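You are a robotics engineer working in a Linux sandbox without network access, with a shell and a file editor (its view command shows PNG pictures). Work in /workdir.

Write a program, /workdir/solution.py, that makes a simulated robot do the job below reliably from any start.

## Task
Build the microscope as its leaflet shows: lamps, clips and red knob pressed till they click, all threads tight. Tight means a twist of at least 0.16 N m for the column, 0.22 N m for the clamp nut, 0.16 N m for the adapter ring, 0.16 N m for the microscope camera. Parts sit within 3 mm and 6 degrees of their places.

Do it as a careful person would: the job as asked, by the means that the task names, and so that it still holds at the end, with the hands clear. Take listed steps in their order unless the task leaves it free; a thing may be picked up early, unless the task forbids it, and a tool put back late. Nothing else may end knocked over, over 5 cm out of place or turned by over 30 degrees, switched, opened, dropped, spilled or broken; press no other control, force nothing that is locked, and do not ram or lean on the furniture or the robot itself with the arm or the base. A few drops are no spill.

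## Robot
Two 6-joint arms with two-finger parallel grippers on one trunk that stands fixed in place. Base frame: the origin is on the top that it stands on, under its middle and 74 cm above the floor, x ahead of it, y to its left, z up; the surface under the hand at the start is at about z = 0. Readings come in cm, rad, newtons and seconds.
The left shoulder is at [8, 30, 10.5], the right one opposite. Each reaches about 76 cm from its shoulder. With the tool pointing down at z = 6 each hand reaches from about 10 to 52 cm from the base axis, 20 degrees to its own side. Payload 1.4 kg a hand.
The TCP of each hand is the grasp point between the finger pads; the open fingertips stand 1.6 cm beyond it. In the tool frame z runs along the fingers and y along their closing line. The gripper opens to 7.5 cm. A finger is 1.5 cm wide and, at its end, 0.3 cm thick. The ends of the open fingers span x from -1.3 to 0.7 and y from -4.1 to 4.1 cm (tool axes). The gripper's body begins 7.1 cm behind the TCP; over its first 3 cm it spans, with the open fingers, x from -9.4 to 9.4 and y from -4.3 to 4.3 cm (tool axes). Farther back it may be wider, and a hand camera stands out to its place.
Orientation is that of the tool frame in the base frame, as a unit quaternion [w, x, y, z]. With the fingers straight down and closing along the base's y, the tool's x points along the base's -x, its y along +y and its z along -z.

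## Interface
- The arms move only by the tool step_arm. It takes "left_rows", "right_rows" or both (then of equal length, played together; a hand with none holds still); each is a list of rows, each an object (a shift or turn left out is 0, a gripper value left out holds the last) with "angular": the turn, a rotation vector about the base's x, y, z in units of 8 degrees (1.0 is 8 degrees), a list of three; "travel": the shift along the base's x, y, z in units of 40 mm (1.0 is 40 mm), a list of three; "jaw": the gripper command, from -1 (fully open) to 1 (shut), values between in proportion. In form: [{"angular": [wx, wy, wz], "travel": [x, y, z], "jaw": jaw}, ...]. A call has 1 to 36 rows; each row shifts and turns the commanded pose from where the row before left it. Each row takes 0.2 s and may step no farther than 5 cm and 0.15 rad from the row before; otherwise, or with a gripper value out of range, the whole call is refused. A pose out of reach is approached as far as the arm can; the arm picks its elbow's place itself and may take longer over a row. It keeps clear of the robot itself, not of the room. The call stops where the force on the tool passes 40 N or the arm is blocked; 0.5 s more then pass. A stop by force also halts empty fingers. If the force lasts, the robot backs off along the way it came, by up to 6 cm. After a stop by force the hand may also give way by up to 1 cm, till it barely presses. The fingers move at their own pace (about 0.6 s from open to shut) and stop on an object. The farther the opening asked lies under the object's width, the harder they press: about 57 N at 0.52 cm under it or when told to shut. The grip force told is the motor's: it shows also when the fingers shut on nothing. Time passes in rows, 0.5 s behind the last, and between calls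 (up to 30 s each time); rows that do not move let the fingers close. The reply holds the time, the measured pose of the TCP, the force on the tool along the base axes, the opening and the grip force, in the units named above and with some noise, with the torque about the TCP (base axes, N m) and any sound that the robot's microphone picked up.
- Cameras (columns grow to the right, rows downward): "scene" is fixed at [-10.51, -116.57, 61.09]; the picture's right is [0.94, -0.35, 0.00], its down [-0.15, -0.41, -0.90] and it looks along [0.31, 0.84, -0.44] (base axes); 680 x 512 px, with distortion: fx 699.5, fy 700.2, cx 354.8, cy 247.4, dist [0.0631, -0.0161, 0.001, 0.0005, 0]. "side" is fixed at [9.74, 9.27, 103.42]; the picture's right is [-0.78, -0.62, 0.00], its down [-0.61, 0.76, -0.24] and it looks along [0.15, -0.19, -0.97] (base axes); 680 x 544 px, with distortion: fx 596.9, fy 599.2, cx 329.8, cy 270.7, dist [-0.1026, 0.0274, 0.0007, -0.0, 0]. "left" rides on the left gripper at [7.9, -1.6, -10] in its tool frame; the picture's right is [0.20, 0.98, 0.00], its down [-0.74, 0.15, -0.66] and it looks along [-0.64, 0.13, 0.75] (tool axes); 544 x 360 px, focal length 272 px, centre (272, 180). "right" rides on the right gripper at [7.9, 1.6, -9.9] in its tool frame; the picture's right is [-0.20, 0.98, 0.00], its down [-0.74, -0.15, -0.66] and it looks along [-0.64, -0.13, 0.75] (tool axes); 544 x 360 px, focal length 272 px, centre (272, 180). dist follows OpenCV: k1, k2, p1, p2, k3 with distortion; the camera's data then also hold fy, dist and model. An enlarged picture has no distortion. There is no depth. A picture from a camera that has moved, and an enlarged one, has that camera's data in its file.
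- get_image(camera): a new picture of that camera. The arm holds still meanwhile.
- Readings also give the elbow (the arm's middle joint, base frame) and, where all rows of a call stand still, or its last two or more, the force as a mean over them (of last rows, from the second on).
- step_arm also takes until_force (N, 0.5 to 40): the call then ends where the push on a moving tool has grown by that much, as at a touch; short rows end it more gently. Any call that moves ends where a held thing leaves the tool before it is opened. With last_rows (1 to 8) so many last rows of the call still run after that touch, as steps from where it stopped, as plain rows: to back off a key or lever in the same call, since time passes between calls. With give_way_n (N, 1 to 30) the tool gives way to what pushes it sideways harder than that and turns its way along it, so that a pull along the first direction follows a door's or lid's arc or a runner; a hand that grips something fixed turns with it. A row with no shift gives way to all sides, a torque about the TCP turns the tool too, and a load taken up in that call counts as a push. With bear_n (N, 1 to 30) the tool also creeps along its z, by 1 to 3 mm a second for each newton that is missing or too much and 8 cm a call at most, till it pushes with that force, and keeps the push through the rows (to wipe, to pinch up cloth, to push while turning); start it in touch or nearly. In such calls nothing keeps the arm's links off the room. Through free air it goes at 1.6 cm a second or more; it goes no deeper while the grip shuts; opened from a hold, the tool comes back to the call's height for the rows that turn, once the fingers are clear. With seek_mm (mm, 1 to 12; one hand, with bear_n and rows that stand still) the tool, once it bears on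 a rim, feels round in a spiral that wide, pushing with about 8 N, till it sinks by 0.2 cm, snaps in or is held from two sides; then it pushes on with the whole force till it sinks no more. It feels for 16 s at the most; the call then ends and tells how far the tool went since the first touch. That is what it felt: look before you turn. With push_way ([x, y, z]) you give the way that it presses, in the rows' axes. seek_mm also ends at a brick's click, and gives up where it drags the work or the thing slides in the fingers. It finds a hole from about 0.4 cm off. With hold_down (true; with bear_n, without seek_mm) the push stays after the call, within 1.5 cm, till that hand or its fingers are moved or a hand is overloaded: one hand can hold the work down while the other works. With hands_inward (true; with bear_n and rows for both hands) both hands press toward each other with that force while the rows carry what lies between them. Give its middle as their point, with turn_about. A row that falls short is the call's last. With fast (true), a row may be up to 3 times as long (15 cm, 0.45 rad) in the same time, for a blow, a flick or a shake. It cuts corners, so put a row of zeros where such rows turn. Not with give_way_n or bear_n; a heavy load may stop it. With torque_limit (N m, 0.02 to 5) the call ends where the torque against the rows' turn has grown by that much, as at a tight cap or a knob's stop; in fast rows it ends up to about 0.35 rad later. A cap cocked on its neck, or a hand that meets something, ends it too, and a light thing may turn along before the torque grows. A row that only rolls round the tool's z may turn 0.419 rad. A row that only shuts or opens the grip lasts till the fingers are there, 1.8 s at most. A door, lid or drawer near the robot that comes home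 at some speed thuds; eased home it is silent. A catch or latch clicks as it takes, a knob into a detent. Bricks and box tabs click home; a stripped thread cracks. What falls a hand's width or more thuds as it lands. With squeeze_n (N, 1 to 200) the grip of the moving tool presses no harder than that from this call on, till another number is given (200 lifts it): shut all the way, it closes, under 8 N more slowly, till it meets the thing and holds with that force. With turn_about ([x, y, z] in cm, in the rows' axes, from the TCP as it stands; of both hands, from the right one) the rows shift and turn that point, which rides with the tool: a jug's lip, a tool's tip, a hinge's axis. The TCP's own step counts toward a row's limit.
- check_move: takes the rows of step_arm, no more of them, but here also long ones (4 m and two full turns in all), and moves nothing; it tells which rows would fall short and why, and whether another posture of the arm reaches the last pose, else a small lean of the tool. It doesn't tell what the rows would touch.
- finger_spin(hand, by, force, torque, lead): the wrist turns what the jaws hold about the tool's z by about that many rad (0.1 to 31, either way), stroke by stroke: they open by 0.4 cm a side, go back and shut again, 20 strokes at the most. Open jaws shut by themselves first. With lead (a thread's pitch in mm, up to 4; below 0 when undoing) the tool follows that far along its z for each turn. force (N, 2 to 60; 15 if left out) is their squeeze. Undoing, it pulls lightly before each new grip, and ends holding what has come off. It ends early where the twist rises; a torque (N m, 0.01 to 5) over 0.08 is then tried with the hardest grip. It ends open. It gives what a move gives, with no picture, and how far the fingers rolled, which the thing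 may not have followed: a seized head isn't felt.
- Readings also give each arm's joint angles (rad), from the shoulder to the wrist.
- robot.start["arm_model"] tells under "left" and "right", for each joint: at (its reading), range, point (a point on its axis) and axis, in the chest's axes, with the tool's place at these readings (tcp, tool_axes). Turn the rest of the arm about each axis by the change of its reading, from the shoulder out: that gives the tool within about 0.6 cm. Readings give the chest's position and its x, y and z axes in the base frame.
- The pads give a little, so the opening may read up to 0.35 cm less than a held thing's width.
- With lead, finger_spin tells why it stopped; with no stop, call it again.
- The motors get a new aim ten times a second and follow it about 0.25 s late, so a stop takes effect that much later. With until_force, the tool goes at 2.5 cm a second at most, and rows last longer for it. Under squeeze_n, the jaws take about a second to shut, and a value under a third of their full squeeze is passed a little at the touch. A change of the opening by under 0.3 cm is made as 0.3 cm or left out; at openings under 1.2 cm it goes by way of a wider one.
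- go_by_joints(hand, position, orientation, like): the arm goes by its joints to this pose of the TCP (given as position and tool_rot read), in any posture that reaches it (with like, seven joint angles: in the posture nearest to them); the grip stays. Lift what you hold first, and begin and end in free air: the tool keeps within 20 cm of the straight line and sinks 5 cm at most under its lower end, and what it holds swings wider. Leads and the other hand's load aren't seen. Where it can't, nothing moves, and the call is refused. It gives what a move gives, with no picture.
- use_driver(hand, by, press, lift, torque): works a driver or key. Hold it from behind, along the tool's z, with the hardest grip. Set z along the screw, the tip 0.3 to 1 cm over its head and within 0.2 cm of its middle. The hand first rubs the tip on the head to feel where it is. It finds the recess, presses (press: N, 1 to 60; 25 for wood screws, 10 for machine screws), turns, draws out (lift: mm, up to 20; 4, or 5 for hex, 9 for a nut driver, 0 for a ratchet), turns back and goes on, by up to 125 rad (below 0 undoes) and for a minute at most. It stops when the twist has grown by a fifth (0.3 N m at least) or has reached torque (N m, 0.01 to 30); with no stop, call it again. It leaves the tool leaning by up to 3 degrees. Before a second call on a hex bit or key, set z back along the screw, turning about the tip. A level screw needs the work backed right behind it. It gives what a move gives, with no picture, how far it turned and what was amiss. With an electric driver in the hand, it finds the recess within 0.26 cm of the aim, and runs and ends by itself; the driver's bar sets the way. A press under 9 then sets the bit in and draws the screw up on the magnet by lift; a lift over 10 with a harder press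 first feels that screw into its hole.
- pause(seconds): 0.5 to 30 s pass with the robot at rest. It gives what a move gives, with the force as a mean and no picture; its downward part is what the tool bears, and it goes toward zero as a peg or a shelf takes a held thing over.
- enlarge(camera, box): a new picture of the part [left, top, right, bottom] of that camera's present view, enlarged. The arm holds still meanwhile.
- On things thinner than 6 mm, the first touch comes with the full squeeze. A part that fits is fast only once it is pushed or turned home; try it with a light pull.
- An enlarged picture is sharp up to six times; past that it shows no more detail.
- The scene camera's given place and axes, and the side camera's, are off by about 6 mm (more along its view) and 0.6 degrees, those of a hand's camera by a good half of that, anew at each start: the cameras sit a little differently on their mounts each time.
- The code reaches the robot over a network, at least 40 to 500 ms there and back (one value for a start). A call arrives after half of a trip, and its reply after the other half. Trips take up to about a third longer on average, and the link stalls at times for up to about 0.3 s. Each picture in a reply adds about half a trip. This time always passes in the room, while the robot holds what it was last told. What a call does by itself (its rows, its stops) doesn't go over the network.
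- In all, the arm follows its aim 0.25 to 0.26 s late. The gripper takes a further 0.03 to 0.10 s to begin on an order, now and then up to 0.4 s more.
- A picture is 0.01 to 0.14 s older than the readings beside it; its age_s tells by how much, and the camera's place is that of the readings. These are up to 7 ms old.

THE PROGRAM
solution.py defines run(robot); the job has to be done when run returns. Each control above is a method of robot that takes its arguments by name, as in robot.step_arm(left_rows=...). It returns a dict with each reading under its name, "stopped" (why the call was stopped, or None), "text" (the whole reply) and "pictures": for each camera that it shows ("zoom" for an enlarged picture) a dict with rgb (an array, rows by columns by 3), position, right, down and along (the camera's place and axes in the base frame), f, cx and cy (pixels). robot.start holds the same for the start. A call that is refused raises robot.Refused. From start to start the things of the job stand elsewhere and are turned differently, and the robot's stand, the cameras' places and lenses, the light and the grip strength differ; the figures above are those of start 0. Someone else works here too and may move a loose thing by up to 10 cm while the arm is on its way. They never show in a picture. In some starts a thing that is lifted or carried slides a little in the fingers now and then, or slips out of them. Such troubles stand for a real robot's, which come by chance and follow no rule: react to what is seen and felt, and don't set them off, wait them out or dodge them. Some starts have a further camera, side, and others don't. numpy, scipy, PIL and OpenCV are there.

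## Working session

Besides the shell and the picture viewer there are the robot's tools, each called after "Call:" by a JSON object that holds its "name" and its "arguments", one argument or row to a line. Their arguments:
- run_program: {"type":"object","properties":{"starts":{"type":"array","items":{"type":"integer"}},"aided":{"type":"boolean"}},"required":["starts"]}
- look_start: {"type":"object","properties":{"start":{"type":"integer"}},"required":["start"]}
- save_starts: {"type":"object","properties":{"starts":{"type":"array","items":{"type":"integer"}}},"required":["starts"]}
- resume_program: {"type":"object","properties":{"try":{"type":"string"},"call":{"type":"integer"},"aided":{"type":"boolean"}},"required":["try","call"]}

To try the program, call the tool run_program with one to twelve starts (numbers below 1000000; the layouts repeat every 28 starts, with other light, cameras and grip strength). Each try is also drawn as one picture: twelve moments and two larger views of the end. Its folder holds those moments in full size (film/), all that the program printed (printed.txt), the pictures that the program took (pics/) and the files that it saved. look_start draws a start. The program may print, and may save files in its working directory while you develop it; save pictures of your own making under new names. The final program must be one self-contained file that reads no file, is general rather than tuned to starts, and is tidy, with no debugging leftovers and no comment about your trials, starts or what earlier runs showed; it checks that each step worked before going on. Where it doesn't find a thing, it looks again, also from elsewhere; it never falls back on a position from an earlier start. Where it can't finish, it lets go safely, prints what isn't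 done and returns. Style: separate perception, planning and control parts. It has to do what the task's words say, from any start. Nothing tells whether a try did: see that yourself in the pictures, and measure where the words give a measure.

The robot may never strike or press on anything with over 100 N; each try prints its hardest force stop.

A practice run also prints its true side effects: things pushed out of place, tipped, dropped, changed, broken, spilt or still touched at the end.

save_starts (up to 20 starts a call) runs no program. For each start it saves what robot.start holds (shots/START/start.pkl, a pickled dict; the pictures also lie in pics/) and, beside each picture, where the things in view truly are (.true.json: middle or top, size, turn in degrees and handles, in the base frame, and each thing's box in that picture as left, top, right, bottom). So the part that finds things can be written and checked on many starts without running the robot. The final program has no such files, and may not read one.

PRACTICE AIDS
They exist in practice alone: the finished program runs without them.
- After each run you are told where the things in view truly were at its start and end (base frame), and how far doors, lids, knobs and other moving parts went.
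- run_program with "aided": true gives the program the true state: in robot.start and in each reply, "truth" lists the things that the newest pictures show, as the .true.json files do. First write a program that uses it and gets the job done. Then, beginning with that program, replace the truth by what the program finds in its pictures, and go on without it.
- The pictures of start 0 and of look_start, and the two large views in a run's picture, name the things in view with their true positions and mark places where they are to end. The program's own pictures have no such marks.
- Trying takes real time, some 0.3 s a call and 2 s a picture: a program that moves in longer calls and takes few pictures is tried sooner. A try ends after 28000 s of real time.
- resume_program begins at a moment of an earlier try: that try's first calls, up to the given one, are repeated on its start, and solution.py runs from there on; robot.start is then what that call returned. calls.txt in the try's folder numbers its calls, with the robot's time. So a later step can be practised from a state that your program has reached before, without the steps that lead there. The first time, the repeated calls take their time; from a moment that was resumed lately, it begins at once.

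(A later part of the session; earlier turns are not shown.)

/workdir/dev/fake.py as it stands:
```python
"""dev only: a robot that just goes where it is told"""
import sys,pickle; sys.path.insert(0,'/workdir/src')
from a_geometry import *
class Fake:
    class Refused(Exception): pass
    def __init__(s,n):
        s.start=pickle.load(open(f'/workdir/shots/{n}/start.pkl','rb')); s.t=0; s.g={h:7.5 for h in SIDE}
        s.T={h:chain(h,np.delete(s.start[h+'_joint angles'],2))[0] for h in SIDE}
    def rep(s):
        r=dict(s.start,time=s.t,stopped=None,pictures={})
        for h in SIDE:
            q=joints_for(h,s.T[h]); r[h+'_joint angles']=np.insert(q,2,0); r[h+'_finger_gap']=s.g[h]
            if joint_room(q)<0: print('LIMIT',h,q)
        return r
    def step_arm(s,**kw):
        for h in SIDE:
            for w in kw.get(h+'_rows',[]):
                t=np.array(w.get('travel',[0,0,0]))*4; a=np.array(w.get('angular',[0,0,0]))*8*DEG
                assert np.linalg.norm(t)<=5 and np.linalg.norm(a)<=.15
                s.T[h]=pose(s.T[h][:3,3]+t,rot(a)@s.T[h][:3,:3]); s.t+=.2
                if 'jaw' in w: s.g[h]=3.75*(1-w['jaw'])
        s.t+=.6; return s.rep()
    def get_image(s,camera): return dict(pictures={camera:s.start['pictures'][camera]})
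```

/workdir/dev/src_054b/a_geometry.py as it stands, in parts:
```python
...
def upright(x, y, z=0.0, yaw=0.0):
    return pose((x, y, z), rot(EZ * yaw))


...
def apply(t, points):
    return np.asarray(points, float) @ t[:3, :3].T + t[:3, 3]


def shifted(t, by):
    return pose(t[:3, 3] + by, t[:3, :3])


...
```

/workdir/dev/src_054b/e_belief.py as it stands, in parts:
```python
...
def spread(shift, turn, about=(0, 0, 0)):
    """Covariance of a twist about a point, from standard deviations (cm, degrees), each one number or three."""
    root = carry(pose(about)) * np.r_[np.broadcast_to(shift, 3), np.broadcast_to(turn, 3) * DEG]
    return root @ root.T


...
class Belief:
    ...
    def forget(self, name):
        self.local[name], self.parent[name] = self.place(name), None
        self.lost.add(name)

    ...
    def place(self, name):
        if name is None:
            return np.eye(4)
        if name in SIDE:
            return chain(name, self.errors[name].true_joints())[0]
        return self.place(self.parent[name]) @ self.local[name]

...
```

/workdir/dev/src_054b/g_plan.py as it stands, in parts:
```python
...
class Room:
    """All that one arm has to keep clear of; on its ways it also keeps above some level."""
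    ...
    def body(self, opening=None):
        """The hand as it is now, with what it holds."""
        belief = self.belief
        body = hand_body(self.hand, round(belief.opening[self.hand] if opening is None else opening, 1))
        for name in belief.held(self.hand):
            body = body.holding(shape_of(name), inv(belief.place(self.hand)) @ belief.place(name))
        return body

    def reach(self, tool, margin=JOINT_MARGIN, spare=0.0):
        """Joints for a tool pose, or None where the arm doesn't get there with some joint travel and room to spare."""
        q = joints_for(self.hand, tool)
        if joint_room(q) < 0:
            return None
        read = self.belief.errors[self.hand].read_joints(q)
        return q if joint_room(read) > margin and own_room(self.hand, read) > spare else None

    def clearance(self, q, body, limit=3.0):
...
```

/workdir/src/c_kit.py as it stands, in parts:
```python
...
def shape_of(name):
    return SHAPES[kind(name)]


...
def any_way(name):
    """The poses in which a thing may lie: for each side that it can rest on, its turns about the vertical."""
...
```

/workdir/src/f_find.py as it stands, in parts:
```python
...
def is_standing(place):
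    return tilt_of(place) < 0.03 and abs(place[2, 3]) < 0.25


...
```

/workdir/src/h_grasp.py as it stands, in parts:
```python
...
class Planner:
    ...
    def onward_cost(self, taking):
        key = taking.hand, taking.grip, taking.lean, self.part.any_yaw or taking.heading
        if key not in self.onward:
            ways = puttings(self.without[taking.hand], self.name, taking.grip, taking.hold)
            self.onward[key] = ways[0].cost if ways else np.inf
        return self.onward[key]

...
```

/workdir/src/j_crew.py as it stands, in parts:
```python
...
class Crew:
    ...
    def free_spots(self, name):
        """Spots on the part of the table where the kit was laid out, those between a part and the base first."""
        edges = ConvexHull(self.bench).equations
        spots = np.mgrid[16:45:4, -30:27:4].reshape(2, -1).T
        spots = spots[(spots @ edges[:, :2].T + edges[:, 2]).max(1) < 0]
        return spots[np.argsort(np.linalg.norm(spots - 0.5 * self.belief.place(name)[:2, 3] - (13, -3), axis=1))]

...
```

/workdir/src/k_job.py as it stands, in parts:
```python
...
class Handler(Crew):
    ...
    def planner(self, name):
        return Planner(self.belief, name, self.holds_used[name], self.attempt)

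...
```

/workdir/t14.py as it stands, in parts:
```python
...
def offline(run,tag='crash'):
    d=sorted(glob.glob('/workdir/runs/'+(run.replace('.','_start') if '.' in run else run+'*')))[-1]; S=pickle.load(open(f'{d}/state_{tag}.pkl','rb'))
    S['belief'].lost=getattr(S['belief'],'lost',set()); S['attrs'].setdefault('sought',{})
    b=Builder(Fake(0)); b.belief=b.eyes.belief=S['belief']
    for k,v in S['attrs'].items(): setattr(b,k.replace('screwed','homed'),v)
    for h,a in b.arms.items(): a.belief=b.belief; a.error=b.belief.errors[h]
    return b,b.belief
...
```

```bash
cd /workdir && cat src/g_plan.py && cat src/c_kit.py
```

```text
from f_find import *

# =====================================================================================
# Planning, part 1: clearance, paths and viewpoints.  Joints and poses are the true ones.
# =====================================================================================

JOINT_LEVER = np.array([42.0, 42.0, 34.0, 22.0, 18.0, 10.0])
JOINT_MARGIN = 0.05
RANDOM = np.random.default_rng(0)


class Trouble(Exception):
    """A step that did not come off."""


class NoWay(Trouble):
    """A move that can't be planned."""


@lru_cache(2)
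def keep_out(hand):
    """Points that fence off the robot's mast, the other arm's foot, the leaflets at the back and the bench to the left."""
    up, along = np.mgrid[0:30:0.9, -34:60:0.9].reshape(2, -1)
    leaflets = np.c_[np.where(along < 34, 51.0, 47.0) + 0.6 * up, along, up][(along < 15) | (along > 34)]
    others = Shape(box((13, 60), (37, 62), (0, 3.5), BLACK), box((50.5, 60), (14, 37), (0, 5), BLACK), *MAST.solids,
                   rod(7.0, (0, 17), BLACK, arm_foot(OTHER[hand])[:2]))
    return np.vstack([leaflets, others.skin(0.9)])


class Body:
    """Balls that stand for a hand and what it holds, bunched for a quick first test."""

    def __init__(self, points, radii):
        self.points, self.radii = points, np.broadcast_to(radii, len(points))
        self.bunch = np.unique(np.floor(points / 4), axis=0, return_inverse=True)[1].ravel()
        members = [self.bunch == i for i in range(self.bunch.max() + 1)]
        self.middles = np.array([points[m].mean(0) for m in members])
        self.reaches = np.array([(np.linalg.norm(points[m] - middle, axis=1) + self.radii[m]).max()
                                 for m, middle in zip(members, self.middles)])

    def holding(self, shape, place):
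        skin = apply(place, shape.skin(0.5))
        return Body(np.vstack([self.points, skin]), np.r_[self.radii, np.full(len(skin), 0.05)])


@lru_cache(64)
def hand_body(hand, opening):
    fingers = fingers_shape(opening)
    tips, roots = fingers.skin(0.4), fingers.skin(0.9)
    groups = [(tips[tips[:, 2] > -1.0], 0.03), (roots[roots[:, 2] <= -1.0], 0.15),
              (palm_shape(opening).skin(1.3), 0.3), (camera_shape(hand).skin(1.0), 0.2)]
    return Body(np.vstack([p for p, _ in groups]), np.concatenate([np.full(len(p), r) for p, r in groups]))


def segment_distance(points, a, b):
    s = np.clip((points - a) @ (b - a) / ((b - a) @ (b - a)), 0, 1)
    return np.linalg.norm(points - a - s[:, None] * (b - a), axis=1)


@lru_cache(2)
def hand_outline(hand):
    """Points on an open hand, and how much nearer than its fingers each may come to the robot's body."""
    groups = [(fingers_shape(OPEN).skin(1.6), 0.0), (palm_shape(OPEN).skin(2.0), 0.7), (camera_shape(hand).skin(1.6), 1.0)]
    return np.vstack([p for p, _ in groups]), np.concatenate([np.full(len(p), slack) for p, slack in groups])


def knuckle_out(hand, q):
    """How far out the wrist is from the arm's first axis, near which the arm's postures are ill defined."""
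    _, joints, axes = chain(hand, q)
    return (joints[4] - joints[0]) @ np.cross(axes[1], EZ)


def foot_distance(points, hand):
    return np.linalg.norm(np.maximum(np.abs(points - arm_foot(hand)) - (3.2, 8.1, 5.7), 0), axis=1) - 1.8


def own_room(hand, q):
    """How far a hand is from the zones round the arms' feet, its shoulder and upper arm that the robot refuses to enter."""
    is_folded, is_across = q[2] + 0.3 * q[3] >= 2.3, SIDE[hand] * q[0] < -1.0
    if not is_folded and not is_across:
        return np.inf
    (tool, joints, _), (points, slack) = chain(hand, q), hand_outline(hand)
    points = apply(tool, points)
    if not is_folded:
        return (foot_distance(points, OTHER[hand]) + slack).min() - 0.3
    shoulder = np.linalg.norm(points - joints[0] - 10.1 * EZ, axis=1) - 7.4
    zones = np.min([foot_distance(points, hand), shoulder, segment_distance(points, joints[1], joints[2]) - 4.5], axis=0)
    return min((zones + slack).min(), knuckle_out(hand, q) - 7.3)


class Room:
    """All that one arm has to keep clear of; on its ways it also keeps above some level."""

    def __init__(self, belief, hand, leave_out=(), extra=(), other_arm=True, swept=(), apart=1.5, level=0.0):
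        self.belief, self.hand, self.level = belief, hand, level
        things = belief.things([*leave_out, *belief.held(hand)])
        points = [keep_out(hand), *[apply(place, shape.skin(0.3 if shape.reach < 11 else 0.4)) for shape, place in things],
                  *[apply(place, shape.skin(0.9)) for shape, place in extra]]
        self.trees = [(cKDTree(np.vstack(points), balanced_tree=False, compact_nodes=False), 0.0)]
        if other_arm:
            points = [apply(place, shape.skin(1.3)) for shape, place in [*belief.arm_things(OTHER[hand]), *swept]]
            self.trees.append((cKDTree(np.vstack(points), balanced_tree=False, compact_nodes=False), apart))

    def body(self, opening=None):
        """The hand as it is now, with what it holds."""
        belief = self.belief
        body = hand_body(self.hand, round(belief.opening[self.hand] if opening is None else opening, 1))
        for name in belief.held(self.hand):
            body = body.holding(shape_of(name), inv(belief.place(self.hand)) @ belief.place(name))
        return body

    def reach(self, tool, margin=JOINT_MARGIN, spare=0.0):
        """Joints for a tool pose, or None where the arm doesn't get there with some joint travel and room to spare."""
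        q = joints_for(self.hand, tool)
        if joint_room(q) < 0:
            return None
        read = self.belief.errors[self.hand].read_joints(q)
        return q if joint_room(read) > margin and own_room(self.hand, read) > spare else None

    def clearance(self, q, body, limit=3.0):
        tool, joints = skeleton(self.hand, q)
        middles, points = apply(tool, body.middles), apply(tool, body.points)
        own = np.minimum(segment_distance(middles, joints[0], joints[1]) - 4.6,
                         segment_distance(middles, joints[1], joints[2]) - 3.8) - 0.6 * body.reaches
        links = np.vstack([np.linspace(joints[1], joints[2], 8)[2:], np.linspace(joints[2], joints[3], 9)[1:],
                           np.linspace(joints[4], joints[5], 3)])
        lens = apply(tool, camera_stalk(self.hand)[1:])
        least = min(limit, own.min(), own_room(self.hand, q) + 0.8, segment_distance(lens, joints[2], joints[3])[0] - 4.6,
                    (points[:, 2] - body.radii).min() + 0.15, links[:, 2].min() - LINK_RADIUS)
        for tree, apart in self.trees:
            def distances(spots, radii):
                return tree.query(spots, distance_upper_bound=max(least + apart, 0) + np.max(radii))[0] - radii - apart

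            near = (distances(middles, body.reaches) < least)[body.bunch]
            least = min(least, distances(links, LINK_RADIUS).min())
            if near.any():
                least = min(least, distances(points[near], body.radii[near]).min())
        return least

    def headroom(self, q, body):
        return apply(chain(self.hand, q)[0], body.points)[:, 2].min() - self.level if self.level else 99.0

    def hides(self, eye, spot):
        """Whether something stands between an eye and the surroundings of a spot."""
        return self.trees[0][0].query(np.linspace(eye, spot + 3 * unit(eye - spot), 12), distance_upper_bound=1)[0].min() < 0.9

    def sweep(self, a, b, body):
        """How far any point of the hand goes, about, between two postures."""
        corners = body.middles[thinned(len(body.middles), 12)]
        tracks = np.array([apply(chain(self.hand, q)[0], corners) for q in np.linspace(a, b, 3)])
        return np.linalg.norm(np.diff(tracks, axis=0), axis=2).sum(0).max() * 1.1 + 1e-3

    def path(self, start, goal, body, rounds=3):
        """Postures from start to goal between which the arm can go straight by its joints."""
        for wanted, count in ((2.2, 120), (1.6, 250), (1.0, 500))[:rounds]:
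            route = Route(self, body, start, goal, wanted).search(count)
            if route:
                return route
        raise NoWay(f"no free path for the {self.hand} arm")


class Route:
    """A search from both ends for a way that keeps a wanted clearance, less only where the ends force it to."""

    def __init__(self, room, body, start, goal, wanted):
        self.room, self.body, self.start, self.goal, self.wanted = room, body, start, goal, wanted
        self.ends = [(q, room.clearance(q, body) - 0.15, room.headroom(q, body) - 1.0) for q in (start, goal)]

    def spare(self, q):
        need = min(self.wanted, *[clear + 0.08 * effort(q, end) for end, clear, _ in self.ends])
        height = min(self.wanted, *[head + 0.1 * self.wanted * effort(q, end) for end, _, head in self.ends])
        return min(self.room.clearance(q, self.body, self.wanted + 2.5) - need, self.room.headroom(q, self.body) - height)

    def advance(self, a, b):
        """b if the arm gets there from a, or else a posture on the way there."""
        length, s, safe = self.room.sweep(a, b, self.body), 0.0, 0.0
        while s < 1:
            spare = self.spare(a + s * (b - a))
            if spare < 0:
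                return a + 0.7 * safe * (b - a)
            s, safe = s + (spare + 0.25 * self.wanted) / length, s
        return b

    def waypoints(self, count, trees):
        """Postures to route through: the ends raised or drawn back, and random ones round the direct way or those reached."""
        tools = [chain(self.room.hand, q)[0] for q in (self.start, self.goal)]
        for far, back, tool in product((2.5, 6), (False, True), tools):
            yield self.room.reach(shifted(tool, far * (-tool[:3, 2] if back else EZ)))
        for i in range(count):
            s, wide = np.clip(RANDOM.uniform(-0.3, 1.3), 0, 1), RANDOM.uniform(0.1, 1.3)
            middle = self.start + s * (self.goal - self.start) - wide * np.array([0, 0.25, 0.1, 0.1, 0, 0])
            if i > 60 and i % 2:
                tree = min(trees, key=len)
                middle, wide = tree[RANDOM.integers(len(tree))][-1], 0.6 * wide
            yield np.clip(RANDOM.normal(middle, wide * np.array([0.2, 0.3, 0.3, 0.3, 0.25, 0.3])), JOINT_LOW + 0.12, JOINT_HIGH - 0.12)

    def is_open(self, q):
        return joint_room(q) > 0 and knuckle_out(self.room.hand, q) > 7 and self.spare(q) > 0.2

    def search(self, count):
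        if self.advance(self.start, self.goal) is self.goal:
            return [self.start, self.goal]
        trees = [[self.start]], [[self.goal]]
        for target in filter(self.is_open, self.waypoints(count, trees)):
            branches = []
            for tree in trees:
                branch = min(tree, key=lambda way: effort(way[-1], target))
                branches.append(branch + [self.advance(branch[-1], target)])
                if effort(*branches[-1][-2:]) > 1:
                    tree.append(branches[-1])
            if all(branch[-1] is target for branch in branches):
                return self.shortened(branches[0] + branches[1][-2::-1])
        return None

    def shortened(self, way):
        for _ in range(12):
            i = 0
            while i < len(way) - 2:
                j = next(j for j in range(len(way) - 1, i, -1) if j == i + 1 or self.advance(way[i], way[j]) is way[j])
                way, i = way[:i + 1] + way[j:], i + 1
            if len(way) > 2:
                k = RANDOM.integers(1, len(way) - 1)
                nearer = way[k] + 0.3 * (way[k - 1] + RANDOM.uniform() * (way[k + 1] - way[k - 1]) - way[k])
                if self.advance(way[k - 1], nearer) is nearer and self.advance(nearer, way[k + 1]) is way[k + 1]:
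                    way = way[:k] + [nearer] + way[k + 1:]
        return way


def effort(a, b):
    return np.linalg.norm((a - b) * JOINT_LEVER)


def viewpoints(room, points, distance, dislike, things=()):
    """Unlike postures from which a hand's camera sees some points, the best first.

    dislike rates the directions from the points to the eye."""
    belief, hand, target = room.belief, room.hand, np.mean(points, axis=0)
    now, mount, body = belief.errors[hand].true_joints(), belief.local[hand + " eye"], room.body()
    options = []
    for heading in np.arange(0, 360, 15) * DEG:
        for lean in np.arange(-50, 71, 10) * DEG:
            turn = tool_turn(heading, lean)
            for column in (0, -0.55, 0.55):
                ray = unit((column, -0.3, 1))
                way = -turn @ mount[:3, :3] @ ray
                rating = dislike(way)
                for far in (0.85, 1, 1.2, 1.5, 1.9) if rating < 9 else ():
                    q = joints_for(hand, pose(target - turn @ apply(mount, ray * far * distance), turn))
                    if joint_room(q) > 0.12:
                        options.append((rating + 2 * abs(far - 1) + abs(column) + effort(q, now) / 60, q))
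    ready, given = [], []
    for cost, q in sorted(options, key=lambda option: option[0]) + [(np.inf, None)]:
        while ready and ready[0][0] <= cost:
            best = ready.pop(0)[1]
            if all(effort(best, old) > 22 for old in given):
                given.append(best)
                yield best
        if q is not None and knuckle_out(hand, q) > 8 and min(room.clearance(q, body), room.headroom(q, body)) > 2.0:
            hidden = 1 - share_seen(apply(chain(hand, q)[0], mount[:3, 3]), np.array(points), things)
            ready = sorted(ready + [(cost + 4 * hidden, q)], key=lambda option: option[0])
from b_solids import *

# =====================================================================================
# The kit.  Each part's origin is where its main axis meets its seat; z is up, and
# seen from the front of the microscope x points right and y away.
# =====================================================================================

COLUMN_AT, STAGE_AT, KNOB_AT = (0.0, 7.5), (0.0, -2.5), (5.8, -8.5)
CLIPS_AT, LAMPS_AT = ((-2.2, 1.8), (2.2, 1.8)), ((-5.8, 4.2), (5.8, 4.2))
TRAY_LAMPS, TRAY_CLIPS = ((-7.25, 2.25), (-2.5, 2.25)), ((2.5, 3.25), (7.0, 3.25))
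TRAY_WASHER, TRAY_PLATE, TRAY_MONITOR, TRAY_COLUMN = (-6.2, -5.4), (2.0, -7.0), (3.0, 8.4), (-7.15, 8.1)
FLOORS = {"tray": (9.5, 10, 0.6), "base": (8, 11, 2.0)}
ARMS, ARM_LENGTH = ("lamp bracket", "focus arm", "screen bracket"), 10.0

SHAPES = {
    "base": Shape(
        slab((-8, 8), (-11, 11), (0.48, 2.0), 1.49, WHITE, 0.18),
        tube(3.05, 3.57, (2.0, 2.3), SLATE, STAGE_AT, 0.14),
        rod(1.7, (2.0, 2.58), STEEL, COLUMN_AT, 0.05), rod(0.48, (2.58, 4.05), STEEL, COLUMN_AT, 0.1),
        rod(0.8, (2.0, 2.28), STEEL, KNOB_AT), rod(0.3, (2.28, 3.32), STEEL, KNOB_AT, 0.12),
        *[tube(0.32, 0.8, (2.0, 3.19), BLACK, at, 0.12) for at in LAMPS_AT],
        *[tube(0.22, 0.6, (2.0, 2.87), STEEL, at, 0.1) for at in CLIPS_AT]),
    "tray": Shape(
        slab((-9.5, 9.5), (-10, 10), (0, 0.6), 0.3, WOOD),
        *[tube(0.35, 0.8, (0.6, 1.9), WOOD, at) for at in TRAY_LAMPS],
        *[tube(0.25, 0.59, (0.6, 1.6), WOOD, at) for at in TRAY_CLIPS],
        rod(1.05, (0.6, 1.5), WOOD, TRAY_WASHER), rod(2.1, (0.6, 1.5), WOOD, TRAY_PLATE)),
    "knob": Shape(rod(1.11, (0, 1.67), RED, bevel=0.14)),
    "plate": Shape(rod(2.99, (0, 0.56), BLACK)),
    "clip": Shape(
        rod(0.58, (0, 1.24), STEEL, bevel=0.1), rod(0.2, (-0.7, 0), STEEL),
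        Hull([(x, y, z + dz) for x in (-0.36, 0.36) for y, z in ((-0.4, 0.17), (-4.19, -0.12)) for dz in (-0.01, 0)],
             STEEL), vague=(0, 10, 0)),
    "lamp": Shape(
        rod(0.74, (0, 2.4), BLACK, bevel=0.14), rod(0.3, (-1.0, 0), BRASS), rod(0.26, (2.4, 4.61), BLACK),
        wire((0, 0, 4.61), (0, -0.3, 5.02), 0.26, BLACK), wire((0, -0.3, 5.02), (0, -1.0, 5.31), 0.26, BLACK),
        Lathe([(0, 0), (0.45, 0), (0.74, 0.29), (0.74, 1.98), (0.6, 1.98), (0, 1.98)], BLACK, (0, -1.0, 5.31),
              rot(EX * 120 * DEG), paint={4: WHITE})),
    "column": Shape(Lathe([(0, 0), (1.41, 0), (1.41, 4.97), (1.0, 4.97), (1.0, 17.98), (0.7, 18.28), (0.38, 18.28),
                           (0.38, 19.86), (0.3, 19.98), (0, 19.98)], STEEL)),
    "collar": Shape(tube(1.05, 1.78, (0, 1.18), BLUE)),
    "lamp bracket": Shape(
        tube(1.04, 1.7, (0, 1.96), SLATE), box((-1.0, 1.0), (-6.8, -1.4), (0, 1.12), SLATE),
        Lathe([(2.28, 0), (3.3, 0), (3.3, 0.95), (3.0, 0.95), (2.86, 0.78), (2.86, 0.28), (2.28, 0.28), (2.28, 0)],
              SLATE, (0, -ARM_LENGTH, 0))),
    "spacer": Shape(tube(1.04, 1.5, (0, 4.47), BLACK)),
    "ring light": Shape(Lathe([(1.5, 0), (2.8, 0), (2.8, 2.19), (2.5, 2.19), (2.1, 2.19), (1.8, 2.19), (1.5, 1.88),
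                               (1.5, 0)], WHITE, paint={3: BLACK})),
    "focus arm": Shape(
        tube(1.04, 1.8, (0, 3.96), WHITE), box((-1.48, 1.48), (-7.75, -1.55), (0, 2.93), WHITE),
        tube(1.94, 2.6, (0, 2.96), WHITE, (0, -ARM_LENGTH), 0.17),
        *[Lathe([(0, 1.48), (1.31, 1.48), (1.31, 2.65), (1.16, 2.8), (0, 2.8)], BLACK, (0, -4.5, 1.48),
                rot(EY * s * np.pi / 2)) for s in (-1, 1)]),
    "screen bracket": Shape(
        tube(1.04, 1.7, (0, 1.56), BLACK), box((1.3, 15.43), (-1.15, 1.15), (0, 0.66), BLACK),
        *[box((3.5, 15.43), y, (0.66, 1.76), BLACK) for y in ((-1.15, -0.74), (0.74, 1.15))],
        *[box(x, (-1.15, 1.15), (0.66, 1.76), BLACK) for x in ((3.5, 3.92), (15.02, 15.43))]),
    "washer": Shape(tube(0.45, 1.5, (0, 0.28), BRASS)),
    "nut": Shape(Lathe([(0, 0), (1.19, 0), (1.19, 0.8), (1.8, 0.8), (1.8, 2.08), (1.6, 2.28), (0, 2.28)], BLACK)),
    "lens": Shape(Lathe([(0, 0), (1.5, 0), (1.5, 1.0), (1.9, 1.42), (1.9, 1.86), (1.9, 2.08), (1.9, 5.97), (2.2, 5.97),
                         (2.2, 6.48), (1.71, 6.48), (1.71, 8.89), (1.21, 8.89), (1.21, 9.34), (1.09, 9.46),
                         (0.9, 9.46), (0, 9.46)], BLACK,
                        paint={4: BRASS, 6: STEEL, 7: STEEL, 8: STEEL, 11: STEEL, 12: STEEL, 13: STEEL})),
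    "adapter": Shape(Lathe([(0, 0), (1.78, 0), (1.78, 1.78), (1.2, 1.78), (1.2, 2.23), (1.09, 2.35), (0.88, 2.35),
                            (0, 2.35)], PEWTER, paint={6: SOOT})),
    "camera": Shape(
        rod(1.69, (0, 0.79), BLACK), pebble(2.39, (0.79, 4.19), 0.3, BLUE),
        *[box((-1.87, 1.87), (y - 0.1, y + 0.1), (4.15, 4.21), BLACK) for y in 0.6 * np.arange(-2.5, 3)]),
    "monitor": Shape(box((-5.45, 5.45), (-0.7, 0.7), (0, 7.15), STEEL),
                     box((-4.98, 4.98), (-0.72, -0.7), (1.75, 6.75), BLACK)),
}


# How the parts on the tray stand on it, and how the others lie on the table: yaw and its range either way.
ON_TRAY = {
    "plate": upright(*TRAY_PLATE, 1.5), "washer": upright(*TRAY_WASHER, 1.5), "column": upright(*TRAY_COLUMN, 0.6),
    "monitor": upright(*TRAY_MONITOR, 0.8),
    **{f"lamp {i + 1}": upright(*at, 1.9) for i, at in enumerate(TRAY_LAMPS)},
    **{f"clip {i + 1}": upright(*at, 1.6) for i, at in enumerate(TRAY_CLIPS)}}
ON_TABLE = {"base": (-90, 24), "tray": (-90, 24), "focus arm": (-90, 30), "lamp bracket": (-90, 30),
            "screen bracket": (-90, 36), "ring light": (0, 0), "lens": (0, 0), "camera": (0, 87), "collar": (0, 0),
            "knob": (0, 0), "spacer": (0, 0), "nut": (0, 0), "adapter": (0, 0)}


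def kind(name):
    return name.rstrip(" 12")


def shape_of(name):
    return SHAPES[kind(name)]


@lru_cache(32)
def is_round(name):
    return all(isinstance(s, Lathe) and np.allclose(s.frame, np.eye(4)) for s in shape_of(name).solids)


def height_of(name):
    return shape_of(name).skin(1.0)[:, 2].max()


@lru_cache(32)
def has_no_top(name):
    """Whether a part is the same upside down."""
    skin = shape_of(name).skin(0.3) * (1, 1, -1) + EZ * height_of(name)
    return is_round(name) and np.abs(shape_of(name).solids[0].distance(skin)).max() < 0.01


def shows_yaw(name):
    return not is_round(name)


def laid_out(name):
    """The poses in which a thing may stand at the start."""
    middle, wide = ON_TABLE[name]
    return [[upright(0, 0, 0, yaw * DEG) for yaw in np.arange(middle - wide, middle + wide + 1, 6)]]


def stable_sides(name):
    """The directions in a part that may point down when it lies on the table."""
    skin = shape_of(name).skin(0.3)
    hull, sides = ConvexHull(skin), []
    corners = skin[hull.vertices] - skin.mean(0)
    for normal in sorted(hull.equations[:, :3], key=lambda normal: (corners @ normal).max()):
        down = unit((np.hypot(*normal[:2]), 0, normal[2])) if is_round(name) else normal
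        rocked = [frame_along((0, 0, 0), down)[:3, :3] @ unit((np.cos(a), np.sin(a), 4)) for a in np.arange(12) * 30 * DEG]
        if all(down @ side < 0.9 for side in sides) and (corners @ np.transpose(rocked)).max(0).min() > 0.995 * (corners @ down).max():
            sides.append(down)
    return sorted([side for side in sides if side[2] < 0.99 or not has_no_top(name)], key=lambda side: side[2])


def any_way(name):
    """The poses in which a thing may lie: for each side that it can rest on, its turns about the vertical."""
    skin = shape_of(name).skin(0.3)
    poses = []
    for down in [-EZ] if name in ("base", "tray") else stable_sides(name):
        turn = Rotation.align_vectors([-EZ], [down])[0].as_matrix()
        rest = pose(-EZ * (skin @ turn[2]).min() * (name != "base"), turn)
        yaws = [0] if is_round(name) and abs(down[2]) > 0.99 else np.arange(0, 360, 6) * DEG
        poses.append([upright(0, 0, 0, yaw) @ rest for yaw in yaws])
    return poses


# =====================================================================================
# The robot's own shape.  Hand parts are in the tool frame.
# =====================================================================================

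OPEN = 7.5
FINGER_TIP = [(0.61, 0, 1.44), (0.61, 0.29, 1.44), (-0.57, 0, 1.44), (-0.57, 0.29, 1.44)]
FINGER_WAIST = [(0.5, 0.04, -0.84), (0.5, 0.73, -0.84), (-2.53, 0.04, -0.84), (-2.53, 0.45, -0.84)]
FINGER_ROOT = [(0.71, 0.38, -5.7), (0.71, 2.49, -5.7), (-7.17, 0.44, -5.7), (-7.17, 1.68, -5.7)]
CAMERA_MOUNT = {
    "left": pose((7.896, -1.64, -10.035), Rotation.from_matrix(np.transpose(
        [(0.203, 0.9792, 0), (-0.7385, 0.1531, -0.6566), (-0.643, 0.1332, 0.7542)])).as_matrix()),
    "right": pose((7.901, 1.629, -9.914), Rotation.from_matrix(np.transpose(
        [(-0.2027, 0.9792, 0), (-0.7385, -0.1529, -0.6567), (-0.6431, -0.1331, 0.7542)])).as_matrix())}
LINK_RADIUS = 3.6
MAST = Shape(rod(5.0, (0, 8), BLACK), rod(2.8, (8, 60), BLACK))


def camera_stalk(hand):
    return np.array([(-1.6, -0.5 * SIDE[hand], -13.0), (8.9, -1.8 * SIDE[hand], -11.1)])


@lru_cache(64)
def fingers_shape(opening):
    return Shape(*[Hull((np.array(corners) + (0, opening / 2, 0)) * (1, side, 1), BLACK) for side in (-1, 1)
                   for corners in (FINGER_TIP + FINGER_WAIST, FINGER_WAIST + FINGER_ROOT)])


@lru_cache(64)
def palm_shape(opening):
    half = max(4.7, opening / 2 + 2.6)
    return Shape(box((-9.4, 0.9), (-half, half), (-8.5, -5.3), BLACK), rod(2.9, (-19.5, -8.5), BLACK, (-4.4, 0)),
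                 box((-9.4, -7.3), (-2, 2), (-11.5, -8.5), BLACK))


@lru_cache(2)
def camera_shape(hand):
    root, end = camera_stalk(hand)
    return Shape(wire(root, end, 0.7, BLACK), wire(end - (1.5, 0, 0), end + (1.5, 0, 0), 1.8, BLACK))


@lru_cache(8)
def link_shape(length):
    return Shape(rod(LINK_RADIUS, (-3, length + 3), BLACK))


def skeleton(hand, q):
    """The tool's pose, and points along the arm: foot, shoulder, elbow, wrist, knuckle and the end of its motor."""
    tool, points, axes = chain(hand, q)
    return tool, np.vstack([points[:5], points[4] + 6.2 * SIDE[hand] * axes[4]])


def link_things(hand, q):
    """The links of an arm as (shape, place) pairs."""
    points = skeleton(hand, q)[1]
    return [(link_shape(round(np.linalg.norm(b - a))), frame_along(a, b)) for a, b in zip(points, points[1:])]
```

```bash
cd /workdir && cat src/f_find.py && cat t14.py
```

```text
from e_belief import *

# =====================================================================================
# Perception, part 3: searching a picture for a thing whose place is not known.
# =====================================================================================

PICTURE, FOCAL = np.array([544, 360]), 272.4
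KIT_AREA, TABLE_AREA = ((9.0, 53.0), (-58.0, 37.0)), ((2.0, 53.0), (-60.0, 37.0))


class Paint:
    """Spots on a shape and round it, with the colour that the shape has there."""

    def __init__(self, view, shape, place, around=(), most=14):
        eye, middle = view.camera[:3, 3], apply(place, shape.middle)
        corners = view.project(apply(place, shape.skin(1.0)))
        low, high = corners.min(0), corners.max(0)
        step = np.sqrt(np.prod(high - low)) / 36
        grid = np.stack(np.meshgrid(*[np.arange(a - 6 * step, b + 6 * step, step) for a, b in zip(low, high)]), -1)
        rays = view.rays(grid.reshape(-1, 2))
        length, which, colour = cast([(shape, place), *around], eye, rays)
        tone = np.log(colour + 25).astype(np.float32)
        picture, own, near = tone.reshape(*grid.shape[:2], 3), (which == 0).reshape(grid.shape[:2]), np.ones((3, 3), np.uint8)
        even = (cv2.dilate(picture, near) - cv2.erode(picture, near)).max(2) < 0.3
        inner = np.flatnonzero(cv2.erode(np.uint8(own), near) & even)
        apart = cv2.distanceTransform(np.uint8(~own), cv2.DIST_L2, 3).ravel()
        outer = np.flatnonzero((apart > 2.5) & (apart < 4.5) & (which < 0))
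        hue = np.round((tone[inner, 0] - tone[inner, 2]) / 0.8) + 5 * (colour[inner].max(1) < 90)
        groups = sorted([inner[hue == h] for h in np.unique(hue)], key=len, reverse=True)
        groups = [g for g in groups if len(g) > 0.03 * len(inner)]
        random = np.random.default_rng(0)
        groups = [random.permutation(g)[:most if i == 0 else most // 3] for i, g in enumerate(groups)]
        groups.append(random.permutation(outer)[:most // 2])
        spots = np.concatenate(groups)
        depth = np.where(which[spots] == 0, length[spots], np.linalg.norm(middle - eye))
        self.points = apply(inv(place), eye + depth[:, None] * rays[spots])
        self.group = np.repeat(np.arange(len(groups)), [len(g) for g in groups])
        self.tone, self.around = tone[spots], self.group == len(groups) - 1
        self.tone[self.around] = np.median(tone[groups[0]], axis=0)

    def agreement(self, view, pixels, free):
        """How well, from 0 to 1, the picture has these colours at the pixels (..., spot, 2) that are free."""
        miss = view.sample(pixels) - self.tone
        light = miss.mean(-1)
        hue = ((miss - light[..., None]) ** 2).sum(-1) / (0.17 + 0.3 * self.tone.std(1)) ** 2
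        like = np.exp(-0.5 * (hue + (np.maximum(np.abs(light + 0.05) - 0.3, 0) / 0.2) ** 2))
        shares = [((like * free)[..., self.group == g].sum(-1) + 0.25) / (free[..., self.group == g].sum(-1) + 0.5)
                  for g in range(self.group.max() + 1)]
        merit = shares[0] * (1 - 0.5 * shares[-1])
        for share in shares[1:-1] if self.around.any() else ():
            merit = merit * (0.5 + 0.5 * share)
        return merit


def free_map(view, things, highest):
    """A coarse picture that is 1 where no thing is in the way that is higher than some level."""
    grid = np.stack(np.meshgrid(*[np.arange(2, n, 4) for n in view.size]), -1)
    rays = view.rays(grid.reshape(-1, 2))
    length, which, colour = cast(things, view.camera[:3, 3], rays)
    is_floor = (view.camera[2, 3] + np.minimum(length, 1e3) * rays[:, 2] < highest) & (colour.max(1) > 90)
    return cv2.erode(np.uint8(((which < 0) | is_floor).reshape(grid.shape[:2])), np.ones((2, 2)))


def is_free(view, free, pixels):
    cells = np.clip((pixels + 0.5) * free.shape[::-1] / view.size, 0, np.subtract(free.shape[::-1], 1)).astype(int)
    return view.inside(pixels, 1) & (free[cells[..., 1], cells[..., 0]] > 0)


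def scan(view, shape, rests, area, free, most=3):
    """The likeliest places of a shape in a view; rests are the poses that it may have over a point of the table."""
    eye = view.camera[:3, 3]
    size = np.ptp(apply(rests[0], shape.skin(1.0)), axis=0)
    step = max(0.05 * size[:2].max(), 0.18)
    spots = np.stack(np.meshgrid(*[np.arange(*span, step) for span in area], [0.0]), -1).reshape(-1, 3)
    lifted = spots + EZ * apply(rests[0], shape.middle)[2]
    spots = spots[is_free(view, free, view.project(lifted)) & (unit(eye - lifted)[:, 2] > 0.35)]
    if not len(spots):
        return []
    rests = [shifted(rest, -apply(rest, shape.middle) * (1, 1, 0)) for rest in rests]
    small = view.reduced(int(np.clip(0.9 * step / view.pixel_size(np.median(spots, axis=0)), 1, 6)))
    tiles = np.unique(np.round(unit(eye - spots)[:, :2] / np.clip(2.6 / size[2], 0.3, 3)), axis=0, return_inverse=True)[1].ravel()
    hopes = []
    for tile in range(tiles.max() + 1):
        some = spots[tiles == tile]
        for index, rest in enumerate(rests):
            if index % 6 == 0:
                paint = Paint(view, shape, shifted(rests[min(index + 3, len(rests) - 1)], some.mean(0)))
            pixels = small.project(apply(rest, paint.points) + some[:, None])
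            shown = is_free(small, free, pixels)
            merit = paint.agreement(small, pixels, shown) * np.minimum(shown.mean(1) / 0.7, 1) ** 2
            hopes += [(merit[i], index, some[i]) for i in np.argsort(-merit)[:600] if merit[i] > 0.15]
    bunches = {}
    for merit, index, spot in sorted(hopes, key=lambda hope: -hope[0])[:4000]:
        bunches.setdefault((index // 6, *np.round(spot[:2] / 7)), []).append((merit, shifted(rests[index], spot)))
    peaks = []
    for bunch in [bunch[:200] for bunch in bunches.values()][:14]:
        outline = Outline(small, shape, bunch[0][1], most=80)
        if len(outline.points) >= 12:
            pixels = small.project(np.array([apply(place, outline.points) for _, place in bunch]))
            merits = outline.response(pixels).mean(1) * np.sqrt([merit for merit, _ in bunch])
            peaks.append((merits.max(), bunch[merits.argmax()][1]))
    best = []
    for merit, place in sorted(peaks, key=lambda peak: -peak[0]):
        if all(gap(place, other)[0] > 1.0 or gap(place, other)[1] > 0.4 for _, other in best):
            best.append((merit, place))
    return [place for merit, place in best[:most] if merit > 0.6 * best[0][0]]


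def in_plane(place, shift, yaw, height=0.02, tilt=0.15):
    """Covariance of a thing that stands on something level."""
    turn = carry(pose(turn=place[:3, :3].T))
    return turn @ spread((shift, shift, height), (tilt, tilt, yaw)) @ turn.T


def is_standing(place):
    return tilt_of(place) < 0.03 and abs(place[2, 3]) < 0.25


def resting(rest, seen):
    """A pose of rest, shifted and turned on its level to where the thing was seen."""
    return shifted(turned(rest, EZ * rotvec(seen @ inv(rest))[2], rest[:3, 3]), (seen - rest)[:3, 3] * (1, 1, 0))


def likeness(fit, shape, around=()):
    """How much, from 0 to 1, a fit looks like the thing itself."""
    if fit.count < 20:
        return 0.0
    view, paint = fit.view, Paint(fit.view, shape, fit.place, [*around, *fit.view.hidden_by], 45)
    pixels = view.project(apply(fit.place, paint.points))
    skin = apply(fit.place, shape.skin(1.0))
    skin = skin[thinned(len(skin), 150)]
    shown = view.inside(view.project(skin)).mean() * share_seen(view.camera[:3, 3], skin, [*around, *view.hidden_by])
    return (fit.share * np.sqrt(paint.agreement(view, pixels, view.inside(pixels)))
            * min(1, shown / (0.6 if shape.reach > 10 else 0.8)))


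class Quest:
    """What is known of a thing that is sought: how and where it may lie, and shapes to keep clear of meanwhile.

    Hints are (likeness, spot) pairs, and mistakes are places where a second look did not bear it out."""

    def __init__(self, name, as_laid_out, ghosts=(), hints=()):
        self.poses, self.area = (laid_out(name), KIT_AREA) if as_laid_out else (any_way(name), TABLE_AREA)
        self.has_fallen, self.ghosts, self.hints, self.mistakes = name not in FLOORS and not as_laid_out, ghosts, list(hints), []

    def odds(self, place):
        repeats = sum(np.less(gap(place, old), (1.2, 0.4)).all() for old in self.mistakes)
        return (0.88 if tilt_of(place) > 0.3 else 1.0) * 0.75 ** repeats

    def doubt(self, shape, place, shift, yaw):
        """Unless it stands on the table, a thing may lean on something."""
        if not self.has_fallen or is_standing(place):
            return in_plane(place, shift, yaw)
        about = carry(pose(shape.middle))
        return about @ in_plane(place, shift, yaw, 0.4, 11) @ about.T


class Eyes:
    """Takes pictures with the hands' cameras and keeps the belief in step with them."""

    def __init__(self, robot, belief):
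        self.robot, self.belief = robot, belief
        self.seen, self.missed, self.gone = set(), set(), set()

    def view(self, picture, hand):
        belief = self.belief
        return View(picture, hand, belief.place(hand + " eye"), self.in_the_way(hand))

    def in_the_way(self, hand):
        """What a hand's camera sees of the robot."""
        belief = self.belief
        own_arm = link_things(hand, belief.errors[hand].true_joints())[:2]
        return [*belief.hand_things(hand), *own_arm, *belief.arm_things(OTHER[hand]), (MAST, np.eye(4))]

    def picture(self, hand):
        return self.view(self.robot.get_image(camera=hand)["pictures"][hand], hand)

    def close_up(self, hand, points, margin=1.0):
        """An enlarged picture round some points."""
        local = apply(inv(self.belief.place(hand + " eye")), points)
        pixels = PICTURE / 2 + FOCAL * local[:, :2] / np.maximum(local[:, 2:], 1)
        size = np.ptp(pixels, axis=0) + 2 * margin * FOCAL / max(local[:, 2].min(), 5)
        size = PICTURE * np.clip((size / PICTURE).max(), 1 / 5, 1)
        if size[0] > 0.8 * PICTURE[0]:
            return self.picture(hand)
        corner = np.clip((pixels.min(0) + pixels.max(0) - size) / 2, 0, PICTURE - size)
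        reply = self.robot.enlarge(camera=hand, box=[int(a) for a in (*corner, *(corner + size))])
        return self.view(reply["pictures"]["zoom"], hand)

    def fit(self, view, name, shape=None, **options):
        belief, eye = self.belief, view.hand + " eye"
        view.camera = belief.place(eye)
        view.hidden_by = self.in_the_way(view.hand)
        if name.endswith("fingers"):
            view.hidden_by = view.hidden_by[1:]
        return Fit(view, shape or shape_of(name), belief.place(name), belief.doubt(name, eye),
                   belief.things([name]), **options)

    def accept(self, name, fit):
        view = fit.view
        self.belief.fuse(name, view.hand + " eye", inv(view.camera) @ fit.place, fit.information, fit.pull)

    def measure(self, view, name, least=0.62):
        """Fit a known thing in a view and take the result in if it is sound."""
        fit = self.fit(view, name)
        fit.sound = fit.count >= 25 and fit.share >= least and fit.surprise < 5.5
        if fit.sound:
            self.accept(name, fit)
            self.gone.discard(name)
        elif fit.count >= 50 and fit.share < 0.09 and self.belief.parent[name] is None:
            self.gone.add(name)
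        if fit.sound or fit.count > 100:
            (self.seen if fit.sound else self.missed).add(self.belief.root(name))
        return fit

    def measure_widely(self, view, name):
        """Fit a thing that may lie some way off the place where it is believed to be."""
        arms = [link for link in self.belief.lineage(name) if link in ARMS and self.belief.parent[link] == "base"]
        slack = [(name, spread((0.07, 0.07, 0.25) if arms else 0.35, 3))] + [(arm, spread(0, (0, 0, 4))) for arm in arms]
        for link, more in slack:
            self.belief.loosen(link, more)
        found = self.measure(view, name, 0.7).sound
        for link, more in () if found else slack:
            self.belief.loosen(link, -more)
        return found

    def measure_turned(self, view, name):
        """Fit a thing that is on its spot, but may have been turned any way."""
        belief, parent = self.belief, self.belief.parent[name]
        local, doubt = belief.local[name], belief.doubt(name, parent)

        def share_at(yaw):
            belief.put(name, local @ upright(0, 0, 0, yaw), spread((0.1, 0.1, 0.2), (2, 2, 6)), parent)
            fit = self.fit(view, name)
            return fit.share * min(1, fit.count / 120)

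        share_at(max(np.arange(0, 360, 15) * DEG, key=share_at))
        found = self.measure(view, name, 0.78).sound
        if not found:
            belief.put(name, local, doubt, parent)
        return found

    def measure_fingers(self, view):
        name, opening = view.hand + " fingers", self.belief.opening[view.hand]
        fit = self.fit(view, name, fingers_shape(round(opening, 2)), rim_only=True)
        if fit.share > 0.75 and fit.surprise < 5.5:
            self.accept(name, fit)

    def measure_all(self, view):
        """Fit the known things that a view shows fairly large, the surest first."""
        belief = self.belief
        shown = [name for name in belief.names()
                 if view.inside(view.project(apply(belief.place(name), shape_of(name).middle)), -20)
                 and shape_of(name).reach > 12 * view.pixel_size(belief.place(name)[:3, 3])]
        return {name: self.measure(view, name, 0.7) for name in sorted(shown, key=lambda n: -shape_of(n).reach)}

    def landed(self, place, middle, eye):
        """A place on the table, moved along the line of sight onto the tray or the base if one of them is there."""
        belief, middle = self.belief, apply(place, middle)
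        for floor, (*size, level) in FLOORS.items():
            lift = (eye - middle) * level / (eye - middle)[2]
            if belief.knows(floor) and (np.abs(apply(inv(belief.place(floor)), middle + lift)[:2]) < size).all():
                return shifted(place, lift)
        return place

    def sightings(self, view, name, shape, quest):
        """The places where a view may show a thing, as (likeness, fit), the likeliest first."""
        belief, eye, others, found = self.belief, view.hand + " eye", self.belief.things(), []
        view.camera = belief.place(eye)
        free = free_map(view, view.hidden_by + others, 2.4 if quest.has_fallen else -np.inf)
        for rests in quest.poses:
            for place in scan(view, shape, rests, quest.area, free):
                place = self.landed(place, shape.middle, view.camera[:3, 3]) if quest.has_fallen else place
                if all(shape_of(other).reach < shape.reach or quest.has_fallen and other in FLOORS
                       for other in belief.clashing(shape, place)):
                    belief.put(name, place, quest.doubt(shape, place, 0.1 * shape.reach + 0.2, 4))
                    fit = Fit(view, shape, place, belief.doubt(name, eye), others)
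                    fit.rest, fit.doubt, fit.odds = place, belief.doubt(name, eye), quest.odds(fit.place)
                    found.append((fit.odds * likeness(fit, shape, others), fit))
                    belief.forget(name)
        return sorted(found, key=lambda sighting: -sighting[0])

    def closer_look(self, view, shape, sightings):
        """The best of the sightings round the first one as an enlarged picture shows them: likeness, old fit and new fit."""
        belief, (best, first), found = self.belief, sightings[0], []
        others = belief.things([name for name in belief.clashing(shape, first.place) if shape_of(name).reach < shape.reach])
        close = self.close_up(view.hand, apply(first.place, shape.skin(1.0)), 1.5)
        for merit, rival in sightings[:6]:
            if merit > 0.6 * best and np.linalg.norm(apply(rival.place, shape.middle) - apply(first.place, shape.middle)) < 2:
                fit = Fit(close, shape, rival.place, rival.doubt / 10, others)
                found.append((rival.odds * likeness(fit, shape, others), rival, fit))
        return max(found, key=lambda sighting: sighting[0])

    def search(self, view, name, quest, sure):
        """Look for a thing in a view.  An unsure sighting is kept as a hint, and two fair ones make a find."""
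        belief, shape = self.belief, self.belief.with_fittings(name)
        sightings = self.sightings(view, name, shape, quest)
        if not sightings or sightings[0][0] < 0.3:
            return False
        merit, first, fit = self.closer_look(view, shape, sightings)
        spot = apply(fit.place, shape.middle)
        log("sighting", name, fit.view.n, sightings[0][0], merit, fit.share, fit.place[:2, 3], fit.place[2, 3], -fit.place[2, :3])
        earlier = max([old for old, there in quest.hints if np.linalg.norm(there - spot) < 1.5], default=0)
        if merit < sure and min(merit, earlier) < max(sure - 0.13, 0.44):
            quest.hints += [(merit, spot)] * bool(merit > 0.3)
            return False
        place = resting(first.rest, fit.place)
        belief.put(name, place, quest.doubt(shape, place, 5, 8))
        self.accept(name, fit)
        return True
import sys,glob; sys.path.insert(0,'dev')
from devrun import *
from fake import Fake
def offline(run,tag='crash'):
    d=sorted(glob.glob('/workdir/runs/'+(run.replace('.','_start') if '.' in run else run+'*')))[-1]; S=pickle.load(open(f'{d}/state_{tag}.pkl','rb'))
    S['belief'].lost=getattr(S['belief'],'lost',set()); S['attrs'].setdefault('sought',{})
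    b=Builder(Fake(0)); b.belief=b.eyes.belief=S['belief']
    for k,v in S['attrs'].items(): setattr(b,k.replace('screwed','homed'),v)
    for h,a in b.arms.items(): a.belief=b.belief; a.error=b.belief.errors[h]
    return b,b.belief
if __name__=='__main__':
    b,B=offline('026'); l=b.load; room=b.room('left'); body=room.body()
    place=upright(16,2,0,-60*DEG); q=joints_for('left',shifted(place@l.hold,3*EZ)); q0=b.arms['left'].joints
    print(q0,q,room.clearance(q0,body),room.clearance(q,body),b.room('left',other_arm=False).clearance(q,body), b.arms['right'].tool[:3,3],knuckle_out('left',q))
    for s in np.linspace(0,1,11): print('%.1f'%room.clearance(q0+s*(q-q0),body),end=' ')
    print([(n,B.place(n)[:3,3].round()) for n in B.names() if B.parent[n] is None])
    t=time.time()
    try: print(len(room.path(q0,q,body)))
    except NoWay: print('no')
    print(time.time()-t)
```

```bash
cd /workdir && cat > t71.py <<'EOF'
"""offline: why can't a fallen part be taken?  python t71.py PART [side]"""
from t14 import *
import sys, collections
name=sys.argv[1]; sides=[int(a) for a in sys.argv[2:]]
order=list(PARTS); prev=order[order.index(name)-1] if name!='knob' else 'knob'
b,B=offline('054.31',prev)
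spots=b.free_spots(name)
B0=B.place(name)
B.forget(name)
tree=Room(B,'left',other_arm=False).trees[0][0]
free=[s for s in spots if tree.query(np.r_[s,1])[0]>6]
print('free',len(free),free[:3],'base',B.place('base')[:2,3],'tray',B.place('tray')[:2,3])
for k,rests in enumerate(any_way(name)):
    if sides and k not in sides or is_standing(rests[0]): continue
    for yaw in (0,90,180,270):
        p=upright(*free[0],0,yaw*DEG)@rests[0]; p=shifted(p,np.r_[free[0],0]-apply(p,shape_of(name).middle)*(1,1,0))
        B.put(name,p,spread(.05,.5)); pl=b.planner(name)
        why=collections.Counter(); ok=[]
        for t in pl.takings:
            room=pl.rooms[t.hand]; tool=p@t.hold; kindg=type(t.grip).__name__
            pts=apply(tool,t.body.points)
            if pts[:,2].min()<-0.05: why[kindg,'table']+=1; continue
            if room.reach(tool) is None or room.reach(shifted(tool,EZ*2.5)) is None: why[kindg,'reach']+=1; continue
            c=room.clearance(room.reach(tool),t.body,0.6)
            if c<0.1: why[kindg,'clear']+=1; continue
            ok.append(t); why[kindg,'OK']+=1
        on=[t for t in ok if pl.onward_cost(t)<np.inf]
        print(name,k,(-rests[0][2,:3]).round(2),yaw,dict(why),'onward',len(on),'leans',sorted({round(t.lean/DEG) for t in ok}),sorted({round(t.lean/DEG) for t in on}),flush=True)
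EOF
(python t71.py "lamp 2" > o1.txt 2>&1 &) ; python t71.py "clip 1" > o2.txt 2>&1; sleep 5; cat o1.txt o2.txt
```

```text
free 0 [] base [31.47 -7.79] tray [ 27.43 -39.04]
Traceback (most recent call last):
  File "/workdir/t71.py", line 16, in <module>
    p=upright(*free[0],0,yaw*DEG)@rests[0]; p=shifted(p,np.r_[free[0],0]-apply(p,shape_of(name).middle)*(1,1,0))
               ~~~~^^^
IndexError: list index out of range
free 0 [] base [31.55 -7.72] tray [ 27.46 -39.14]
Traceback (most recent call last):
  File "/workdir/t71.py", line 16, in <module>
    p=upright(*free[0],0,yaw*DEG)@rests[0]; p=shifted(p,np.r_[free[0],0]-apply(p,shape_of(name).middle)*(1,1,0))
               ~~~~^^^
IndexError: list index out of range
```

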